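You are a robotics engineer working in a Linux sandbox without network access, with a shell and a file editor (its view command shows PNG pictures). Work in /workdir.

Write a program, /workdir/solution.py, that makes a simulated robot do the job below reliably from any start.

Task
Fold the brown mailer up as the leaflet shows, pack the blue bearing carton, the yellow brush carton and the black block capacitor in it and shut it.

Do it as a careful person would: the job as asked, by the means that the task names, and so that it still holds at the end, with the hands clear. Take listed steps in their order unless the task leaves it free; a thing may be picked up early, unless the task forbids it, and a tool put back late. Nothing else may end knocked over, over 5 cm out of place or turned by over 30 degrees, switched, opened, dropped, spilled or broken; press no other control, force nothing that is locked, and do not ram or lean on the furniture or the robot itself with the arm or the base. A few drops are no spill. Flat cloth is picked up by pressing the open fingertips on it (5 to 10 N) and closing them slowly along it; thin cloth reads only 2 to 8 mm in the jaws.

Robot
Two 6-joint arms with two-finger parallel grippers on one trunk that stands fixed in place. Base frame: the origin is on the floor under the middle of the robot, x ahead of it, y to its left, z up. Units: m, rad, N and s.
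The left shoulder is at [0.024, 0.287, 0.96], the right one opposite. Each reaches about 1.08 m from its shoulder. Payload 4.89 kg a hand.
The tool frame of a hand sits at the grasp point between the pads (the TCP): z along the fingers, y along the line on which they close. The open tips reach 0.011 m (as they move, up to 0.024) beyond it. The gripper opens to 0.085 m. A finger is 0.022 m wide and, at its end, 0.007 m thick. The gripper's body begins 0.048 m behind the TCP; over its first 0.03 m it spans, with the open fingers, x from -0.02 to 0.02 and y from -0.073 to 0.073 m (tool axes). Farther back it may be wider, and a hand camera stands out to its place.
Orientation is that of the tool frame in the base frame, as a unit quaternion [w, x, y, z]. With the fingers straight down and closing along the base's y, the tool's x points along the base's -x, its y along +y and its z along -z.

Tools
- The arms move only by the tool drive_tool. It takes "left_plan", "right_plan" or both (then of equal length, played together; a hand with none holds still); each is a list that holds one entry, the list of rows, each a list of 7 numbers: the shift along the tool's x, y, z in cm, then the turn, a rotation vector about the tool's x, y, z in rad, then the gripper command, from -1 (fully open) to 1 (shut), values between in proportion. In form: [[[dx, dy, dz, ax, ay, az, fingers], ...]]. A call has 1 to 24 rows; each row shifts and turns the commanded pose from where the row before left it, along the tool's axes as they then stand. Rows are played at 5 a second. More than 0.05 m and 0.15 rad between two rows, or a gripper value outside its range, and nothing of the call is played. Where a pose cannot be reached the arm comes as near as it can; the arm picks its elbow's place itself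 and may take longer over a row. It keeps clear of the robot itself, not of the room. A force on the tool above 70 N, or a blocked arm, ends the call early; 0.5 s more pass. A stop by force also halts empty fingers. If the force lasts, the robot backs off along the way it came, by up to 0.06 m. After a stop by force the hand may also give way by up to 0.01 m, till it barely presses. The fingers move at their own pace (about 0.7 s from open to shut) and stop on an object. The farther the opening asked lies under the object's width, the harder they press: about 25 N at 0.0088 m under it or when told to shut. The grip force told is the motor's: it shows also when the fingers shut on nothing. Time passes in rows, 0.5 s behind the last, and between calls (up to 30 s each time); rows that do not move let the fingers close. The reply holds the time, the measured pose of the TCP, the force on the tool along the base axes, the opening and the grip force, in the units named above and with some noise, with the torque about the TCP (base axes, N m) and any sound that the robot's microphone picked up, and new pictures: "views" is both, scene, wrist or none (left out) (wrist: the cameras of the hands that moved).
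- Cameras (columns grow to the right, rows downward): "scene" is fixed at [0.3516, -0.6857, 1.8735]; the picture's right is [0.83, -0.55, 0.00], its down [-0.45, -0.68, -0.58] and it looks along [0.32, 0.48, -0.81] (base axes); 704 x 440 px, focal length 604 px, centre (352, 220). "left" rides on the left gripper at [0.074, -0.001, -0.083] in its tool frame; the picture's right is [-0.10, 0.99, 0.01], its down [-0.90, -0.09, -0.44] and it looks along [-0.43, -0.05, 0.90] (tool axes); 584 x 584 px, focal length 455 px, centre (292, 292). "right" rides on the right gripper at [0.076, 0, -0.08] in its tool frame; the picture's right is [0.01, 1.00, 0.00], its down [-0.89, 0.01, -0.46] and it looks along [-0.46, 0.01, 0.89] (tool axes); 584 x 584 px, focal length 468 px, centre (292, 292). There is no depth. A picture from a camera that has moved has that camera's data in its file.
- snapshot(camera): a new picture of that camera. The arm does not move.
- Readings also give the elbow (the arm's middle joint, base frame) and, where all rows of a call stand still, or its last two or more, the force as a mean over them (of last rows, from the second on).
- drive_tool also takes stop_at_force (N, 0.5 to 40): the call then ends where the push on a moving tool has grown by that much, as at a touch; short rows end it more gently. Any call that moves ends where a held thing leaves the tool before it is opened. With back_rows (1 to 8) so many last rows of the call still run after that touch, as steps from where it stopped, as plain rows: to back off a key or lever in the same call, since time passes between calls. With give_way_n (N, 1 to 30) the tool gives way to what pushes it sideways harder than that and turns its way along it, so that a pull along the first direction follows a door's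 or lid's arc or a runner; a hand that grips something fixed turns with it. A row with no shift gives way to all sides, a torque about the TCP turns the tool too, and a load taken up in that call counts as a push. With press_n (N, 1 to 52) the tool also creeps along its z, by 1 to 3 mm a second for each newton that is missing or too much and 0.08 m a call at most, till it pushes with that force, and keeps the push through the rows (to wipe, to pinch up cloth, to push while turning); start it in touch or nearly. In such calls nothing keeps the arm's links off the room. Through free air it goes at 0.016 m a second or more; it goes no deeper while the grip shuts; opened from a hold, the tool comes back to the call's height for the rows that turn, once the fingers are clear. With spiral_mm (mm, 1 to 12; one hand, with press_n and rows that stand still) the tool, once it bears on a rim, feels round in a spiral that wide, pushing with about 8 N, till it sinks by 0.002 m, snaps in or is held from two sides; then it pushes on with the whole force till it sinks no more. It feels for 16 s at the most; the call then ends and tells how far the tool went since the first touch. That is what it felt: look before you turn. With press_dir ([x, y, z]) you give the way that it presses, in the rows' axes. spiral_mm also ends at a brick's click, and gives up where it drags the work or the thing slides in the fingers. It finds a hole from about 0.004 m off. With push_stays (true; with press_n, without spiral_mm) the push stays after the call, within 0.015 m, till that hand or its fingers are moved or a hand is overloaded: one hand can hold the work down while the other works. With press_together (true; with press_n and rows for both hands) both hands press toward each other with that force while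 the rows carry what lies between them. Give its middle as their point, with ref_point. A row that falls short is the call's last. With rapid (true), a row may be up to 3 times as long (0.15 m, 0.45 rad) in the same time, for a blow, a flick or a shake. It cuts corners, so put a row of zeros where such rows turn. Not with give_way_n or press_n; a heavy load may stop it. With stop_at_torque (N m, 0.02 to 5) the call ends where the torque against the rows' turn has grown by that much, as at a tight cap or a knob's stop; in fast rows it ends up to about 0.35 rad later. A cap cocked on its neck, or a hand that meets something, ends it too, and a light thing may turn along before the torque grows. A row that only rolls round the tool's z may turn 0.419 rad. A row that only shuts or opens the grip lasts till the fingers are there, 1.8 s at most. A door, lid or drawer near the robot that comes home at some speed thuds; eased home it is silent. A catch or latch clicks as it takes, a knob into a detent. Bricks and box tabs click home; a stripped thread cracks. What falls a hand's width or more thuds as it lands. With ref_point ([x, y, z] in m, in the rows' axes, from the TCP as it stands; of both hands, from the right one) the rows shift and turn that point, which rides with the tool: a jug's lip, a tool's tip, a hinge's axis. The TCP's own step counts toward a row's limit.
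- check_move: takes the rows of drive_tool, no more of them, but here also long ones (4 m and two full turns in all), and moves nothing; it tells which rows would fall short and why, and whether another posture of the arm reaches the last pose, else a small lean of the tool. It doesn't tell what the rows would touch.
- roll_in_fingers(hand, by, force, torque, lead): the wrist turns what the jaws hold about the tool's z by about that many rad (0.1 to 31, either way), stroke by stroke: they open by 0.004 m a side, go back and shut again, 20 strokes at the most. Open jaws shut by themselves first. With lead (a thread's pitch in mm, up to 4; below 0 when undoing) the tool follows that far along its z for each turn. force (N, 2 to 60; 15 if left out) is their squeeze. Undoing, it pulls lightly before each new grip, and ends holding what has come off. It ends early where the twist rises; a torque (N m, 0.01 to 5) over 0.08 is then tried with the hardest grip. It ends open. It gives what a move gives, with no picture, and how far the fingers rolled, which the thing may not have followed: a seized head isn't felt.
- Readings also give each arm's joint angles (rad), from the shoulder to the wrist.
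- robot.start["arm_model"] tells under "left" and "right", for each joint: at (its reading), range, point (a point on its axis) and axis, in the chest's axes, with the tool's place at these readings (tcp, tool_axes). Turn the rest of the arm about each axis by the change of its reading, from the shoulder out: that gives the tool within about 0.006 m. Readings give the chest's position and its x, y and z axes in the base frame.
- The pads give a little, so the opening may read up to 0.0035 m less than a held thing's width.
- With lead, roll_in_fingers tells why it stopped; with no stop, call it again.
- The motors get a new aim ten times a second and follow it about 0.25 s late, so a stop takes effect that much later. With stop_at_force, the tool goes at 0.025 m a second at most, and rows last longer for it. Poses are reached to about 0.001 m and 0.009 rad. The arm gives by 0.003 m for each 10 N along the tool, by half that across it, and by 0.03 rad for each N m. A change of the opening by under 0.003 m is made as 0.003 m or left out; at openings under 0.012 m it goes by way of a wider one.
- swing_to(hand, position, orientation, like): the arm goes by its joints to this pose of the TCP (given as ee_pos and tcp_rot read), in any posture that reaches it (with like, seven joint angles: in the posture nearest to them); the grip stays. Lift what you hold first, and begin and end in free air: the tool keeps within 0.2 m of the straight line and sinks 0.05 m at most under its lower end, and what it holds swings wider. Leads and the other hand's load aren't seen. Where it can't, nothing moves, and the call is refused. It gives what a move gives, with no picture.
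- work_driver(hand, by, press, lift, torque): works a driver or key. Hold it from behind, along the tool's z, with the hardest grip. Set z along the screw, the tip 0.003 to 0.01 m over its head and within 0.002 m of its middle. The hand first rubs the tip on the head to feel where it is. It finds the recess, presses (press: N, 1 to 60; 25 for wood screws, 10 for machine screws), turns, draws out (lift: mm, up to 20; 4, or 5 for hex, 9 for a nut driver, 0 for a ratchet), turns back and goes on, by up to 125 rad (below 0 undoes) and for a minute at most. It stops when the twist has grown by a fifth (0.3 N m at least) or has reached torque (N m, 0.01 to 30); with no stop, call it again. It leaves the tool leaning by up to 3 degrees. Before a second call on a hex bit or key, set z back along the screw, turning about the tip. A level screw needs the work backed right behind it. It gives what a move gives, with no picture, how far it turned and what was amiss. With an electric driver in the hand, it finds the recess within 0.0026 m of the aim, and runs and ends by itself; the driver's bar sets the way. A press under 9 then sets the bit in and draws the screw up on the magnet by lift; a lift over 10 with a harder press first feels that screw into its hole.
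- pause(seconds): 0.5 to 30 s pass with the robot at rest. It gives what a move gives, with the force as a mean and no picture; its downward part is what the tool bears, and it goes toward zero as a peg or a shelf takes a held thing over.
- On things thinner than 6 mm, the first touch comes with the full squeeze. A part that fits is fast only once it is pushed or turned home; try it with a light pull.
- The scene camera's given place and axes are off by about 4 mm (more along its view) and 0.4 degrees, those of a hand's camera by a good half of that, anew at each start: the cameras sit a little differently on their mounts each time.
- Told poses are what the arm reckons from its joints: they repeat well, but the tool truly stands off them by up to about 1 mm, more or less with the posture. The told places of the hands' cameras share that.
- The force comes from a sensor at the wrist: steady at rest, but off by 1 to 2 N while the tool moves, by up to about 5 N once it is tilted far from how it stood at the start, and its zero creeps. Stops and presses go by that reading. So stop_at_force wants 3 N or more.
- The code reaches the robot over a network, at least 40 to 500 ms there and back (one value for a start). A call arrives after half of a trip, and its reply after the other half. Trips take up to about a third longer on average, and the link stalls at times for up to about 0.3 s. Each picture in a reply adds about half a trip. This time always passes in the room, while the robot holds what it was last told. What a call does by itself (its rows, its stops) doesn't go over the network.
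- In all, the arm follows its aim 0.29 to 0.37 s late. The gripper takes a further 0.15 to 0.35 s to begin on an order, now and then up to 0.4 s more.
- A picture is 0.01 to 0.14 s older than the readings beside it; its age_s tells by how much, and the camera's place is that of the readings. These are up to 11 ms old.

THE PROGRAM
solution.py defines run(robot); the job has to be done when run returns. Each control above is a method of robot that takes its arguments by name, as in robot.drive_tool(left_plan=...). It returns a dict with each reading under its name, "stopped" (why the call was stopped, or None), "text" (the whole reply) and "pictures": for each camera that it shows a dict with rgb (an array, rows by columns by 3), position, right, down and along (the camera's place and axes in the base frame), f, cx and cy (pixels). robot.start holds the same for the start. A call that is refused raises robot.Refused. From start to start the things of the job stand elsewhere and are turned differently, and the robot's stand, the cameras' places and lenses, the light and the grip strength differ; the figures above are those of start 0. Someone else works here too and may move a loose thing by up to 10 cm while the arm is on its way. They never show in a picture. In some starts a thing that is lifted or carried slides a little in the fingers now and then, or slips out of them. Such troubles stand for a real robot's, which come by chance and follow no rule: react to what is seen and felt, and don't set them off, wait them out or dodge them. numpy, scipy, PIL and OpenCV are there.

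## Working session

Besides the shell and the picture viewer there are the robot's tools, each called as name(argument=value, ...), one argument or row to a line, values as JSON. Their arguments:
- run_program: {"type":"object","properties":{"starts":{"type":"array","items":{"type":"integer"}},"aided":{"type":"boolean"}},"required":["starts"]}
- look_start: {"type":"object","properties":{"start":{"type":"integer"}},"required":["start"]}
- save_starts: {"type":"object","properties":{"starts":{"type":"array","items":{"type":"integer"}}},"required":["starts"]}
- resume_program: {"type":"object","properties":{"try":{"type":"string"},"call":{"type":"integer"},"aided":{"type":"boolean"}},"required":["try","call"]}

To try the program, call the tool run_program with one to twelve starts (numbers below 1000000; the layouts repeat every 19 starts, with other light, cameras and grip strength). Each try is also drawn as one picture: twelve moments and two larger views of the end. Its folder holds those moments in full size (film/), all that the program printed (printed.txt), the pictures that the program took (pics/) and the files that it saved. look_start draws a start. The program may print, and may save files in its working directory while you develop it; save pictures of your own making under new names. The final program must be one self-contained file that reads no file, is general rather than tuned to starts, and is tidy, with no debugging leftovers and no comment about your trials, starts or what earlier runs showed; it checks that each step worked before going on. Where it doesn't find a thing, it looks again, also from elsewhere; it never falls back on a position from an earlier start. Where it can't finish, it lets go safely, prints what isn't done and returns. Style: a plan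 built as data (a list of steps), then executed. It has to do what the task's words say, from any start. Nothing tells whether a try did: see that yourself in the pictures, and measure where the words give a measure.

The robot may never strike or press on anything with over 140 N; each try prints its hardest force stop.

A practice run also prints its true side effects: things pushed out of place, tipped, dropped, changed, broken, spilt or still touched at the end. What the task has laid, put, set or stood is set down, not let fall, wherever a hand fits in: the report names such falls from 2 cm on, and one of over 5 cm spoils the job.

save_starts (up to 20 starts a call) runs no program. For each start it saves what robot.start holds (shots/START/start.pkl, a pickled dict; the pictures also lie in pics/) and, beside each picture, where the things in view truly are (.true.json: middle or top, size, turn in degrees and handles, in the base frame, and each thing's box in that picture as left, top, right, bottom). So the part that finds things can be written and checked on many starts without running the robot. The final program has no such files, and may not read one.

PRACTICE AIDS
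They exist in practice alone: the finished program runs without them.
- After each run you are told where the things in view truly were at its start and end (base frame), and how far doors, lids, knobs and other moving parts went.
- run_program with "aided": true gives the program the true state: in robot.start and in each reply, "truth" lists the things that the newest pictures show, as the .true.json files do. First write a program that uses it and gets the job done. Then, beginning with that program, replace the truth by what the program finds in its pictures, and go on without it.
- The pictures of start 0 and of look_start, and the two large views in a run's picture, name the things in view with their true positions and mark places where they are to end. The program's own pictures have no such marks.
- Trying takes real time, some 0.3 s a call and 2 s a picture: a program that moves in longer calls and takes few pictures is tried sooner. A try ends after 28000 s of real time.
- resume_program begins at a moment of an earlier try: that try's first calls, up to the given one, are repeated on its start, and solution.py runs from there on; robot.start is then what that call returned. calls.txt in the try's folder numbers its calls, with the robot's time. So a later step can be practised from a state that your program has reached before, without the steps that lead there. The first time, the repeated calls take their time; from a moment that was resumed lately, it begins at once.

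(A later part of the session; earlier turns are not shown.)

View /tmp/a.png

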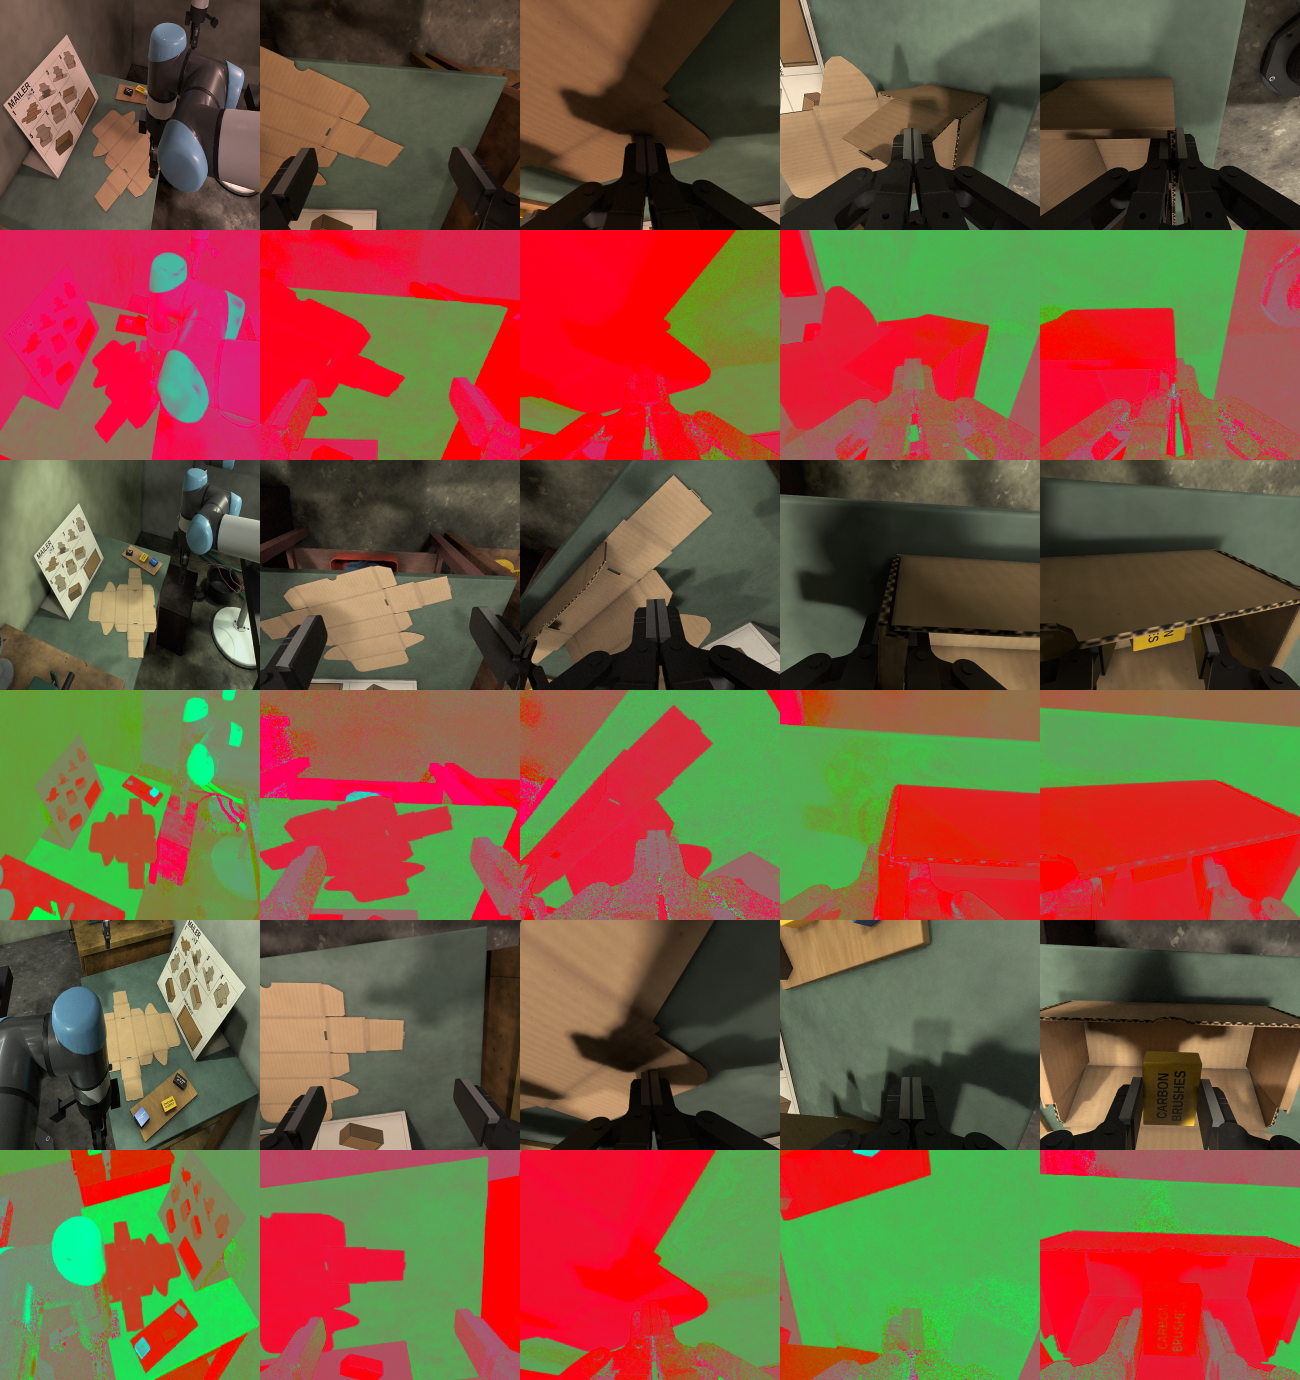

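```bash
cd /workdir && ls
```

```text
dev
pics
runs
shots
solution.py
start0
```

```bash
cd /workdir && cat dev/ylib.py && cat dev/mk.sh
```

```text
import numpy as np, cv2
from scipy.spatial.transform import Rotation as Rot
np.set_printoptions(precision=1,suppress=True,linewidth=200)
DOWN=np.diag([-1.,1.,-1.])
def rot_of(q): return Rot.from_quat([q[1],q[2],q[3],q[0]]).as_matrix()
def turn(*v): return Rot.from_rotvec(v,degrees=True).as_matrix()
def sin(a): return np.sin(np.radians(a))
def cos(a): return np.cos(np.radians(a))
def reach(w): return 11+np.sqrt(57.5**2-(37-(85.4-w)/2)**2)-44
SHORT={'front wall':'FW','back wall':'BW','lid':'LID','tuck flap':'TUCK','left front ear':'LFE','left back ear':'LBE','right front ear':'RFE','right back ear':'RBE','left outer wall':'LO','left wall top':'LT','left inner wall':'LI','right outer wall':'RO','right wall top':'RT','right inner wall':'RI','left lid wing':'LW','right lid wing':'RW'}
HIDE='RO RT RI LO LT LI RFE RBE LFE LBE'.split()
class Hand:
    def __init__(s,rig,name):
        s.rig=rig;s.name=name;s.side=1 if name=='left' else -1
        s.sync();w=s.read('width')*1000;s.aim=(*s.aim[:2],0 if w<3.5 else min(w,85))
    def read(s,k): return np.array(s.rig.st[s.name+'_'+k])
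    def sync(s): s.aim=(s.read('ee_pos')*1000,rot_of(s.read('tcp_rot')),getattr(s,'aim',(0,0,0))[2])
    def ori(s,fwd=0,inward=0,spin=0):
        "spin>0 turns the camera from the robot's side to the hand's own outer side"
        return turn(-s.side*inward,-fwd,0)@turn(0,0,-s.side*spin)@DOWN
    def at(s,p,o,w=0,pt=(0,0,0)):
        "p=(u,out,z); pt as for the right hand"
        R=s.rig.F@(s.ori(*o) if len(np.shape(o))==1 else o)
        return (s.rig.o+s.rig.F@(np.array(p,float)*[1,s.side,1])-R@(np.array(pt,float)*[1,-s.side,1]+[0,0,reach(w)]),R,w)
    def low(s,p,o,w=0):
        R=s.ori(*o);return s.at(np.array(p,float)+[0,0,10.4*abs(R[2,0])+(w/2+4.3)*abs(R[2,1])],o,w)
    def by(s,d,w=None):
        p,R,w0=s.aim;return (p+s.rig.F@(np.array(d,float)*[1,s.side,1]),R,w0 if w is None else w)
    def go(s,*poses,**kw): return s.rig.go({s:poses},**kw)
    def tip(s): return s.rig.F.T@(s.read('ee_pos')*1000-s.rig.o+rot_of(s.read('tcp_rot'))[:,2]*reach(s.read('width')*1000))
    def force(s): return s.rig.F.T@s.read('contact_force')
    def dense(s,poses,step,tn):
        out=[];p0,R0,w0=s.aim
        for p,R,w in poses:
            rv=Rot.from_matrix(R0.T@R).as_rotvec()
            n=int(max(np.linalg.norm(p-p0)/step,np.linalg.norm(rv)/tn,abs(w-w0)/max(step,3)))+1
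            for i in range(1,n+1): out.append((p0+(p-p0)*i/n,R0@Rot.from_rotvec(rv*i/n).as_matrix(),w0+(w-w0)*i/n if abs(w-w0)>7 else w))
            p0,R0,w0=p,R,w
        return out
class Rig:
    def __init__(s,robot,frame=None):
        s.r=robot;s.st=robot.start;s.th={};s.ang={}
        for t in robot.start.get('truth',[]): s.th[t['name']]=t
        if 'left_ee_pos' not in s.st: s.st=robot.pause(seconds=.5)
        s.L=Hand(s,'left');s.R=Hand(s,'right')
        if frame is None:
            s.o=np.array([0,0,s.th['brown mailer']['foot_top_z'][0]*1000]);s.reframe()
        else: s.o=np.array(frame[:3],float);s.F=turn(0,0,frame[3])
    def reframe(s):
        t=s.th['brown mailer'];s.o=np.array([t['centre'][0]*1000,t['centre'][1]*1000,s.o[2]]);s.F=turn(0,0,t['yaw']+90)
        print('     frame',s.o,t['yaw']+90)
    def go(s,moves,step=40,tn=.14,tag='',**kw):
        paths={h:h.dense([ps] if len(ps)==3 and np.isscalar(ps[2]) else ps,step,tn) for h,ps in moves.items()}
        n=max(map(len,paths.values()))
        for h in paths: paths[h]+=[paths[h][-1]]*(n-len(paths[h]))
        k=-24
        while k+24<n:
            a={};k+=24
            for h,path in paths.items():
                rows=[]
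                for p,R,w in path[k:k+24]:
                    p0,R0,_=h.aim
                    rows.append([float(x) for x in[*(R0.T@(p-p0)/10),*Rot.from_matrix(R0.T@R).as_rotvec(),1-2*w/85]]);h.aim=(p,R,w)
                a[h.name+'_plan']=[rows]
            s.st=s.r.drive_tool(**a,**kw)
            odd=[l for l in s.st['text'].split('\n') if l and not l.startswith(('left_','right_','chest','time','left joints allow','right joints allow','stops so far'))]
            if odd: print('   !',odd)
            if s.st['stopped'] and 'left the tool' in s.st['text']:
                import re;row=k+int(re.search(r'in row (\d+)',s.st['text']).group(1))-1
                keep={h:paths[h][row] if h in paths else h.aim for h in(s.L,s.R)}
                for h in keep: h.sync();h.aim=(*h.aim[:2],keep[h][2])
                s.go(keep,step=4);k=row+1-24;continue
            if s.st['stopped'] or 'press_n' in kw or 'give_way_n' in kw or any('short by' in l for l in odd):
                for h in (s.L,s.R) if s.st['stopped'] else paths: h.sync()
                if s.st['stopped']:
                    if 'stop_at_force' not in kw: s.say('STOP');s.look('scene',*paths);raise SystemExit
                    break
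        if tag: s.say(tag)
        return s.st
    def model(s,act='',**ang):
        if hasattr(type(s.r),'model'): s.r.model(act,ang)
    def say(s,tag):
        if hasattr(type(s.r),'report'): return s.r.report(tag)
        print(tag,'t',s.st['time'],*[f"{h.name[0].upper()}{h.tip()} F{h.force()} w{h.read('width')*1000:.1f}".replace('  ',' ') for h in(s.L,s.R)])
    def look(s,*cams):
        seen={}
        for c in cams or('scene',):
            r=s.r.snapshot(camera=getattr(c,'name',c))
            for t in r.get('truth',[]): s.th[t['name']]=t;seen[t['name']]=t
        for a,b in SHORT.items():
            if 'brown mailer '+a in seen: s.ang[b]=seen['brown mailer '+a]['now']
        m=seen.get('brown mailer')
        if seen: print('     box',*((s.F.T@(np.array(m['centre'])*1000-s.o),m['yaw']+90,m['tilt']) if m else ()),' '.join(f"{b}={seen['brown mailer '+a]['now']:.0f}" for a,b in SHORT.items() if 'brown mailer '+a in seen and abs(seen['brown mailer '+a]['now'])>1.9 and b not in HIDE))
def hold(h,p,o,w,depth=10,above=40,tag='hold'):
    h.go(h.low((*p,above),o,w),h.low((*p,7),o,w),step=30)
    press(h,4.2+depth,tag,depth)
def press(h,dz,tag='',depth=10):
    p,R,w=h.aim;d=p[:2]-[60,420*h.side];d/=np.linalg.norm(d)
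    h.go((p-[*(d*depth*.12),dz],R,w),step=4,tag=tag)
def release(h,dz=20):
    w=h.aim[2];h.go(h.by((0,0,dz),min(85,w+6) if w else 0),step=4)
def wait(x,t): x.st=x.r.pause(seconds=t)
cd /workdir
(cat dev/ylib.py dev/sg.py dev/sh.py 2>/dev/null; python3 -c "
import sys;sys.path.insert(0,'dev')
from kin import *
print('LAY=',[tuple(map(float,l)) for l in LAY]);print('TAB=',TAB)"; echo "def begin(robot):
    x=Rig(robot);x.o[2]-=.3;x.tab=TAB[np.argmin([np.hypot(l[0]*1000-x.o[0],l[1]*1000-x.o[1]) for l in LAY])];return x
def run(robot):
    $1") > solution.py
```

```bash
cd /workdir && cat dev/sg.py
```

```text
def grip(H,a,pitch=0,r=45,w=0,dz=0,out=66,lean=8):
    p=np.array([-83-r*cos(a),r*sin(a)]);p=np.array([[cos(pitch),sin(pitch)],[-sin(pitch),cos(pitch)]])@p
    return H.at((41.5+p[0],out,p[1]+1.4+dz),turn(0,a+pitch-90,0)@H.ori(0,lean,90),w)
def home(H,w=0): return H.at((-30,175,150),(15,5,45),w)
def station(x,back,left,yaw=0):
    ex,a,ly,by=x.tab;y=max(by+575-left,min(0,ly-left-30))
    return np.array([max(612,ex-y*np.tan(np.radians(a))+back),y,x.o[2]]),turn(0,0,a+yaw)
def carry(x,H,o,F,tag='carried'):
    p,R,w=H.aim;D=F@x.F.T
    goal=(o+D@(p-x.o),D@R,w);x.o,x.F=o,F
    H.go(goal,step=10,tn=.05,tag=tag)
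def first(x):
    L,R=x.L,x.R
    R.go(R.at((-40,260,230),(5,0,45),80))
    hold(L,(8,10),(10,0,0),70,6)
    carry(x,L,*station(x,68,300));x.look(L,'scene');x.reframe()
    R.go(grip(R,25,r=90,w=80,dz=80,out=150),grip(R,25,r=82,w=80),tag='before');x.look(R)
    R.go(grip(R,25,w=80),step=8,tag='around')
    R.go(grip(R,25),step=6,tag='grip');x.look(R,'scene')
    x.model(FW=25)
    release(L,30)
    carry(x,R,*station(x,-15,300,-10))
    hold(L,(222,45),(8,20,45),0,9);x.look(L,'scene')
    R.go(*[grip(R,max(0,25-p),p,r=43) for p in range(3,124,3)],tag='over');wait(x,8);x.look(R,L,'scene')
    R.go(*[grip(R,0,p,r=43.5) for p in range(116,67,-4)],tag='rest')
    release(L,20);L.go(L.at((200,100,130),(8,15,30)),L.at((120,230,170),(15,0,10)),L.at((-20,230,170),(15,0,10)),tag='away')
    R.go(*[grip(R,68-p,p) for p in range(64,-1,-4)],grip(R,80),tag='flat')
    x.model(FW=80,BW=65)
    carry(x,R,*station(x,75,300))
    R.go(*[grip(R,a,r=43.5) for a in range(84,117,4)],tag='front');wait(x,6)
    R.go(*[grip(R,a,r=43.5) for a in range(110,89,-5)],tag='up');x.model(FW=90);L.go(home(L),tag='home');x.look(L,R,'scene');x.reframe()
def ears(x,W):
    n=W.name[0].upper();bw=x.ang.get('BW',65)
    def back(dn,dv,spin,s,up=0): return W.at((41.5+s*cos(bw)-dn*sin(bw),94.9+dv,s*sin(bw)+dn*cos(bw)+up),(bw-48,10,spin),0,(0,0,-8))
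    path=[(0,62,30,31),(-9,49,30,34),(-7,44,30,33),(3,40,22,30),(13,32,10,28),(21,21,0,21),(31,14,0,15),(35,7,0,11),(34,-2,0,9),(30,-8,0,9)]
    W.go(back(20,62,30,31,55),back(*path[0]),step=25,tag='ear near')
    x.model(n+'BE')
    W.go(*[back(*p) for p in path[1:3]],step=4,tag='ear touch')
    W.go(*[back(*p) for p in path[3:]],step=6,tag='ear in');wait(x,2);x.look(W)
    x.model(n+'BE',**{n+'BE':78})
    W.go(*[back(*p) for p in path[-2:5:-1]],back(33,30,0,25),back(45,34,0,25,55),step=10,tag='ear out')
    x.model()
    def front(f,up=0):
        r=np.interp(f,(0,60,110,140),(34,28,25,27));c=1.4+10.4*abs(cos(f))+13*abs(sin(f))
        return W.at((-41.5+r*sin(f)-c*cos(f),94.9+r*cos(f)+c*sin(f),42+up),(0,10,0),0,(0,0,-8))
    W.go(front(-12,55),front(-12),step=20,tag='ear near')
    x.model(n+'FE')
    W.go(*[front(f) for f in range(0,141,10)],tag='ear in');wait(x,2);x.look(W)
    x.model(n+'FE',**{n+'FE':78})
    W.go(*[front(f) for f in range(125,60,-15)],front(60,60),tag='ear out');x.model()
    W.go(home(W),tag='home');x.look(W,'scene');print('     ears',x.ang.get(n+'BE'),x.ang.get(n+'FE'))
def take(H,out=66,lean=8):
    H.go(grip(H,90,r=115,w=30,out=out+2*lean,lean=lean),grip(H,90,r=85,w=30,out=out+lean*.7,lean=lean));H.go(grip(H,90,w=30,out=out,lean=lean),step=10);H.go(grip(H,90,out=out,lean=lean),tag='grip')
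def drop(H):
    H.go(H.by((0,0,0),30));H.go(H.by((0,6,40)),H.by((-10,30,70)),step=15);H.go(home(H),tag='drop')
def handover(x,A,B): take(B);drop(A);x.look(A,B,'scene');x.reframe()
def wall(x,W,H):
    n=W.name[0].upper()
    o=(40,0,90);pt=(0,-4.3,0)
    W.go(W.at((-50,200,110),(25,0,70)),W.at((-70,222,40),o,0,pt),tag='ready')
    p0,R0,_=H.aim;c=x.o+x.F@[41.5,0,1.4]
    def tilt(a,dz=0): D=x.F@turn(0,a,0)@x.F.T;return (c+D@(p0-c)+[0,0,dz],D@R0,0)
    H.go(*[tilt(a) for a in range(5,26,5)],step=6,tag='tilt')
    W.go(W.at((-55,222,15),o,0,pt),W.at((-22,222,15),o,0,pt),step=8,tag='under')
    def lift(a,r=125,u=-22): return W.at((u,98.4+r*cos(a)+11.8*sin(a),1.4+r*sin(a)-18*cos(a)),o,0,pt)
    H.go(*[tilt(a) for a in range(20,-1,-5)],tilt(0,-1),step=6,tag='level')
    x.model(n+'O:'+n+'I',FW=90)
    W.go(*[lift(a) for a in range(15,96,5)],tag='lifted');wait(x,3)
    x.look(W,H)
    x.model(n+'O:'+n+'I',**{n+'O':42})
    W.go(*[lift(a) for a in range(85,24,-10)],tag='back')
    x.look(W,H);print('     rest',x.ang.get(n+'O'))
    x.model()
    w=62
    def A(out,z,w=w,lean=10): return W.at((0,out,z),(0,lean,0),w,(0,w/2+3.5,-9.5))
    def about(c,a,r): return A(c[0]+r*cos(a)+10.9*sin(a),c[1]+r*sin(a)-10.9*cos(a))
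    W.go(W.by((0,30,0)),A(245,85),tag='turn')
    x.model(n+'O:'+n+'I')
    W.go(*[A(98.4+147*cos(a)+7,1.4+147*sin(a)-13) for a in range(35,91,5)],step=15,tag='up')
    x.model(n+'T:'+n+'I',**{n+'O':90})
    W.go(*[about((98.4,72.3),a,r) for a,r in zip(range(100,181,10),np.linspace(63,53,9))],tag='over')
    x.model(n+'I',**{n+'T':90})
    W.go(A(45,70),A(45,55),A(50,45,54,10),step=5,tag='down')
    x.look(W,H)
    W.go(A(62,40,37,8),W.at((0,85,20),(0,0,0),31),W.at((0,85,11),(0,0,0),31),step=4,tag='close')
    W.go(*[W.at((0,100-w/2,z),(0,0,0),w) for w,z in((27,11),(24,11.5),(21,12),(18,12.5),(15,13),(12,13.5)) for _ in range(3)],step=3,tag='pinch')
    W.go(W.at((0,95,13),(0,0,0),0),tag='tight')
    x.look(W,H)
    W.go(W.by((0,0,0),20));W.go(W.by((0,0,80)),step=10)
    W.go(W.at((0,92,90),(5,0,0),0));W.go(W.at((0,92,67),(5,0,0),0),step=3,tag='seat');W.go(W.by((0,0,50)))
    x.model(**{n+'I':90});W.go(home(W),tag='home')
    x.look(W,H,'scene');x.reframe();print('     wall',*[x.ang.get(n+k) for k in('O','T','I','BE','FE')])
def tray(x):
    L,R=x.L,x.R
    first(x);ears(x,L);handover(x,R,L);ears(x,R);wall(x,R,L)
    R.go(R.at((-60,300,200),(15,5,45)));carry(x,L,*station(x,80,425));R.go(home(R));x.look(R,L,'scene');x.reframe()
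    handover(x,L,R);wall(x,L,R);drop(R)
```

```bash
cd /workdir && cat dev/sh.py && cat dev/model.py
```

```text
def pack(x):
    R=x.R
    x.L.go(x.L.at((-60,260,200),(15,0,30)))
    for name,side in(('yellow brush carton',1),('black block capacitor',-1),('blue bearing carton',0)):
        t=x.th[name];c=np.array(t['centre'])*1000
        R.go((np.array([c[0]-10,c[1],x.o[2]+150]),turn(0,-10,0)@DOWN,70));x.look(R,'scene')
        t=x.th[name];c=np.array(t['centre'])*1000;sz=np.array(t['size'])*1000;print(name,sz,t['yaw'],t['tilt'])
        yaw=t['yaw']+(90 if sz[0]<sz[1] else 0);wd=sz[:2].min()
        yaw=(yaw+45)%90-45 if abs(sz[0]-sz[1])<3 else (yaw+70)%180-70
        Rg=turn(0,0,yaw)@DOWN;z0=c[2]-sz[2]/2
        def P(z,w): return (np.array([c[0],c[1],z0+z+reach(wd)]),Rg,w)
        R.go(P(60,wd+20),P(25,wd+20));R.go(P(6.5,wd+20),step=5);R.go(P(6.5,wd-4),step=4);wait(x,.5);x.say('picked')
        R.go(P(30,wd-4),step=8)
        w=wd-4
        def Q(z,tilt,v,w=w):
            s=side or 1
            return R.at((2,-s*v,2.8+z),(0,s*tilt,0),w,(0,s*-wd/2,6.5+reach(wd)-reach(w)))
        v=36 if side else -wd/2;tl=22*abs(side)
        R.go(P(45,w),R.at((-15,190,60),(0,0,0),w),R.at((-15,175,95),(0,0,0),w),R.at((-15,0,95),(0,0,0),w),Q(85,0,-wd/2),step=20,tag='over');x.look(R)
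        R.go(Q(50,tl*.6,v-4*abs(side)),Q(15,tl,v),step=12,tag='low');x.look(R)
        R.go(Q(0,tl,v),step=4,tag='down');R.go(Q(0,tl,v,wd+7));wait(x,.5);x.look(R)
        R.go(Q(18,tl,v-2*abs(side),wd+7),Q(55,tl*.6,v-8*abs(side),wd+7),R.at((-10,0,105),(0,0,0),wd+7),step=10,tag='out');x.look(R)
        t=x.th[name];print('   at',x.F.T@(np.array(t['centre'])*1000-x.o),t['yaw'],t['tilt']);x.reframe();R.go(R.at((-20,0,120),(0,0,0),70),R.at((-20,240,130),(0,0,0),70))
def upright(x,W):
    bw=x.ang.get('BW',62);o=(10,8,90)
    def B(a,up=0,w=56): return W.at((41.5+214.5*cos(a)+1.4,58,214.5*sin(a)+1.4+up),o,w,(0,-w/2,-17))
    W.go(W.at((0,150,225),(10,8,70),56),B(80,45),B(bw-4,40),B(bw-4),tag='straddle');x.look(W)
    x.model('BW:TUCK')
    W.go(*[B(a) for a in np.linspace(bw,95,16)],tag='upright');x.look(W,'scene')
    x.model(BW=91,LID=1)
    W.go(B(86),step=5);W.go(B(86,35),tag='off');x.look(W)
def wing(x,W):
    n=W.name[0].upper()+'W'
    def P(f,r=42,up=0):
        c=1.4+10.4*abs(cos(f))+11*abs(sin(f))
        return W.at((39.5-r*sin(f)+c*cos(f),86.5+r*cos(f)+c*sin(f),113+up),(25,np.interp(f,(60,130),(10,22)),0),0,(0,0,-6))
    W.go(W.at((35,160,225),(15,10,45)),P(-12,55,50),P(-12,52),step=25,tag='behind')
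    x.model(n)
    W.go(*[P(f,np.interp(f,(0,60,100,160),(52,42,38,42))) for f in range(0,161,10)],tag='swept');wait(x,5);x.look(W,'scene')
    x.model(n,**{n:88})
    W.go(*[P(f,38) for f in range(150,69,-15)],P(70,42,60),tag='back');x.look(W);x.model()
def wings(x):
    L,R=x.L,x.R
    x.model(FW=90,BW=62,RO=90,RT=90,RI=90,RFE=90,RBE=90,LO=90,LT=90,LI=90,LFE=90,LBE=90)
    L.go(home(L));take(L);x.look(L,R,'scene');upright(x,R);wing(x,R)
    R.go(R.at((-70,150,170),(0,0,60),30),tag='aside')
    drop(L)
    R.go(R.at((-70,55,150),(0,0,90),30),tag='aside')
    take(R,55,0);x.look(L,R,'scene');x.reframe()
    wing(x,L)
    R.go(R.by((0,0,0),30));R.go(R.by((0,0,40)),R.by((-40,0,60)),R.by((-40,60,110)),step=15,tag='drop')
def ridge(l): return np.array([41.5-79.4*sin(l),72.5+79.4*cos(l)])
def ontuck(l,t,a,n=0): return ridge(l)+a*np.array([-sin(t),cos(t)])+n*np.array([cos(t),sin(t)])
def tuck(x):
    H,W=x.L,x.R
    oh=(0,25,90);pt=(-10.4,0,0)
    def at(p,o,w,pt=(0,0,0)): return W.at((p[0],10,p[1]),o,w,pt)
    H.go(H.at((0,150,150),(10,20,45)));x.look(H,W,'scene');x.reframe()
    H.go(H.at((0,110,110),oh,54,pt),H.at((0,92,84),oh,54,pt));H.go(H.at((0,93,63),oh,54,pt),step=3,tag='hold')
    W.go(W.at((-40,120,240),(0,0,70),40),W.at((-10,40,240),(0,0,90),40),at((40,235),(0,0,90),40),at((40,188),(0,0,90),40));W.go(W.by((0,0,0),0),tag='grip')
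    W.go(*[at(ontuck(min(5,t/4),t,36),(t,0,90),0) for t in range(5,61,5)],tag='bent');wait(x,2);x.look(W,'scene')
    x.model(LID=2,TUCK=28)
    W.go(*[at(ontuck(2,t,36),(t,0,90),0) for t in (50,40,32)]);W.go(W.by((0,0,0),40));W.go(at(ontuck(2,32,85),(32,0,90),40),tag='off');x.look(W,'scene')
    t0=x.ang.get('TUCK',28)+x.ang.get('LID',2)
    def edge(l,t,up=0):
        p=ontuck(l,t,64,1.4)+[14,up] if t<90 else ontuck(l,t,50,1.4)
        return at(p,(0,0,0),0,(-10.4,0,0))
    W.go(edge(2,t0,25),edge(2,t0,8),tag='above');x.look(W)
    x.model('TUCK',LID=6)
    W.go(*[edge(np.interp(t,(t0,t0+20),(2,6)),t) for t in np.linspace(t0,125,25)],*[edge(4,t) for t in np.arange(115,50,-10)],W.at((10,10,200),(0,0,0)),tag='up');x.look(W,'scene')
    x.model(LID=3,TUCK=61)
def shut(x):
    H,W=x.L,x.R
    def jaws(A,B):
        d=B-A;return W.at((*(A+B)[:1]/2,10,(A+B)[1]/2),(np.degrees(np.arctan2(d[1],d[0])),0,90),np.hypot(*d))
    def onlid(l,b): return ontuck(l,l,-b,1.4)
    def flat(l,t,a,more):
        A=ontuck(l,t,a,1.4);return jaws(A,np.array([ridge(l)[0]+more,A[1]]))
    def tent(l,T,a=40,b=34): return jaws(ontuck(l,l+T,a,1.4),onlid(l,b))
    W.go(flat(4,50,50,14),tag='ready')
    W.go(flat(5,70,44,10),flat(5,90,42,8),flat(7,110,42,5),step=5,tag='t1');x.look(W)
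    W.go(tent(12,114,40,24),tent(18,122,40,30),tent(25,125),step=4,tag='t2');x.look(W)
    W.go(*[tent(l,125) for l in range(28,47,3)],step=4,tag='t3');x.look(W)
    W.go(*[tent(l,125) for l in range(49,59,3)],step=4,tag='t4');x.look(W)
    def push(l,f,w): B=onlid(l,34);return jaws(B-w*np.array([cos(f),sin(f)]),B)
    W.go(push(63,22,42),push(70,12,44),push(78,4,44),push(86,-3,42),push(94,-5,40),step=3,tag='t5');x.look(W)
    W.go(push(104,-5,40),step=3,tag='t6');wait(x,10);x.look(W)
    W.go(W.by((0,0,40),46),step=2);x.look(W,'scene')
    release(H,25);x.go({H:[H.by((0,20,30)),home(H,85)],W:[W.by((0,0,30)),home(W,85)]},tag='clear');wait(x,10);x.look(H,W,'scene')
def close(x): wings(x);tuck(x);shut(x)
import numpy as np
from scipy.spatial.transform import Rotation as Rot
def sym(h): return h+[(u,-v) for u,v in h[::-1]]
def symu(h): return h+[(-u,v) for u,v in h[::-1]]
PAN={'BASE':(None,(0,0),(1,0),sym([(-41.5,98.4),(41.5,98.4)])),
 'FW':('BASE',(-41.5,0),(0,1),sym([(-41.5,95),(-112.2,95),(-112.2,10.5),(-104.8,7.4),(-101.7,0.1)])),
 'BW':('BASE',(41.5,0),(0,-1),sym([(41.5,95),(112.6,95)])),
 'LID':('BW',(112.6,0),(0,-1),sym([(112.6,87),(192,87)])),
 'TUCK':('LID',(192,0),(0,-1),sym([(192,82),(234,82),(245,79),(253,71),(256,60)]))}
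for n,s in(('L',1),('R',-1)):
    m=lambda P:[(u,s*v) for u,v in P]
    ear=[(44,94.9),(44,128),(47,131),(94,131),(110,107),(111,94.9)]
    PAN[n+'FE']=('FW',(0,s*94.9),(s,0),m([(-u,v) for u,v in ear]))
    PAN[n+'BE']=('BW',(0,s*94.9),(s,0),m(ear))
    PAN[n+'O']=('BASE',(0,s*98.4),(s,0),m(symu([(43,98.4),(43,170.5)])))
    PAN[n+'T']=(n+'O',(0,s*169.3),(s,0),m(symu([(39.5,169.3),(39.5,176)])))
    PAN[n+'I']=(n+'T',(0,s*176),(s,0),m(symu([(39.5,176),(36,243.5),(9.5,243.5),(9.5,246)])))
    PAN[n+'W']=('LID',(0,s*86.5),(s,0),m([(113.5,86.5),(116,104),(124,121),(135,136),(147,148),(156,148),(165,141),(184,86.5)]))
def frames(ang):
    T={'BASE':(np.eye(3),np.array([0,0,1.4]))}
    for n,(par,o,ax,_) in PAN.items():
        if par:
            R=Rot.from_rotvec(np.array([*ax,0.])*ang.get(n,0),degrees=True).as_matrix();o=np.array([*o,0.])
            Rp,tp=T[par];T[n]=(Rp@R,tp+Rp@(o-R@o))
    return T
def sdf(n,T,P):
    R,t=T[n];q=(P-t)@R;A=np.array(PAN[n][3],float);B=np.roll(A,-1,0);E=B-A
    d=q[:,None,:2]-A;k=np.clip((d*E).sum(2)/(E*E).sum(1),0,1);d2=np.linalg.norm(d-k[...,None]*E,axis=2).min(1)
    c=((A[:,1]>q[:,None,1])!=(B[:,1]>q[:,None,1]))&(d[...,0]<E[:,0]*d[...,1]/np.where(E[:,1]==0,1e-9,E[:,1]))
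    d2=np.where(c.sum(1)%2,-d2,d2);dz=abs(q[:,2])-1.4
    return np.where((d2>0)&(dz>0),np.hypot(d2,dz),np.maximum(d2,dz)),q
def reach(w): return 11+np.sqrt(57.5**2-(37-(85.4-w)/2)**2)-44
_G={}
def gripper(w):
    "surface points in the TCP frame"
    w=round(w)
    if w in _G: return _G[w]
    rc=reach(w);h=w/2;out=[]
    def line(a,b,xs,st=3):
        for p in np.linspace(a,b,int(np.linalg.norm(np.subtract(a,b))/st)+2):
            for x in np.linspace(-xs,xs,7):
                for s in(-1,1): out.append((x,s*p[0],p[1]))
    line((h,rc),(h+4.3,rc),10.4,2);line((h,rc),(h,rc-37),10.4);line((h+4.3,rc),(h+13,rc-8),10.4);line((h+13,rc-8),(h+13,rc-37),10.4)
    line((h+13,rc-37),(h+32,rc-48),14);line((h,rc-37),(h+1,rc-50),14);line((h+1,rc-50),(5,-48),19.5,5)
    kn=(62+w*.13,-62+w*.05);line((h+32,rc-48),kn,14,5);line(kn,(kn[0],kn[1]-18),14,5);line((kn[0],kn[1]-18),(40,-85),14,6)
    for z in range(-71,-250,-10):
        for a in np.arange(0,6.28,.25): out.append((40*np.cos(a),40*np.sin(a),z))
    for x0,x1,y,z0,z1 in((-55,-35,20,-66,-106),(60,90,18,-68,-100)):
        for x in np.linspace(x0,x1,4):
            for yy in np.linspace(-y,y,5):
                for z in np.linspace(z0,z1,5): out.append((x,yy,z))
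    _G[w]=np.array(out);return _G[w]
```

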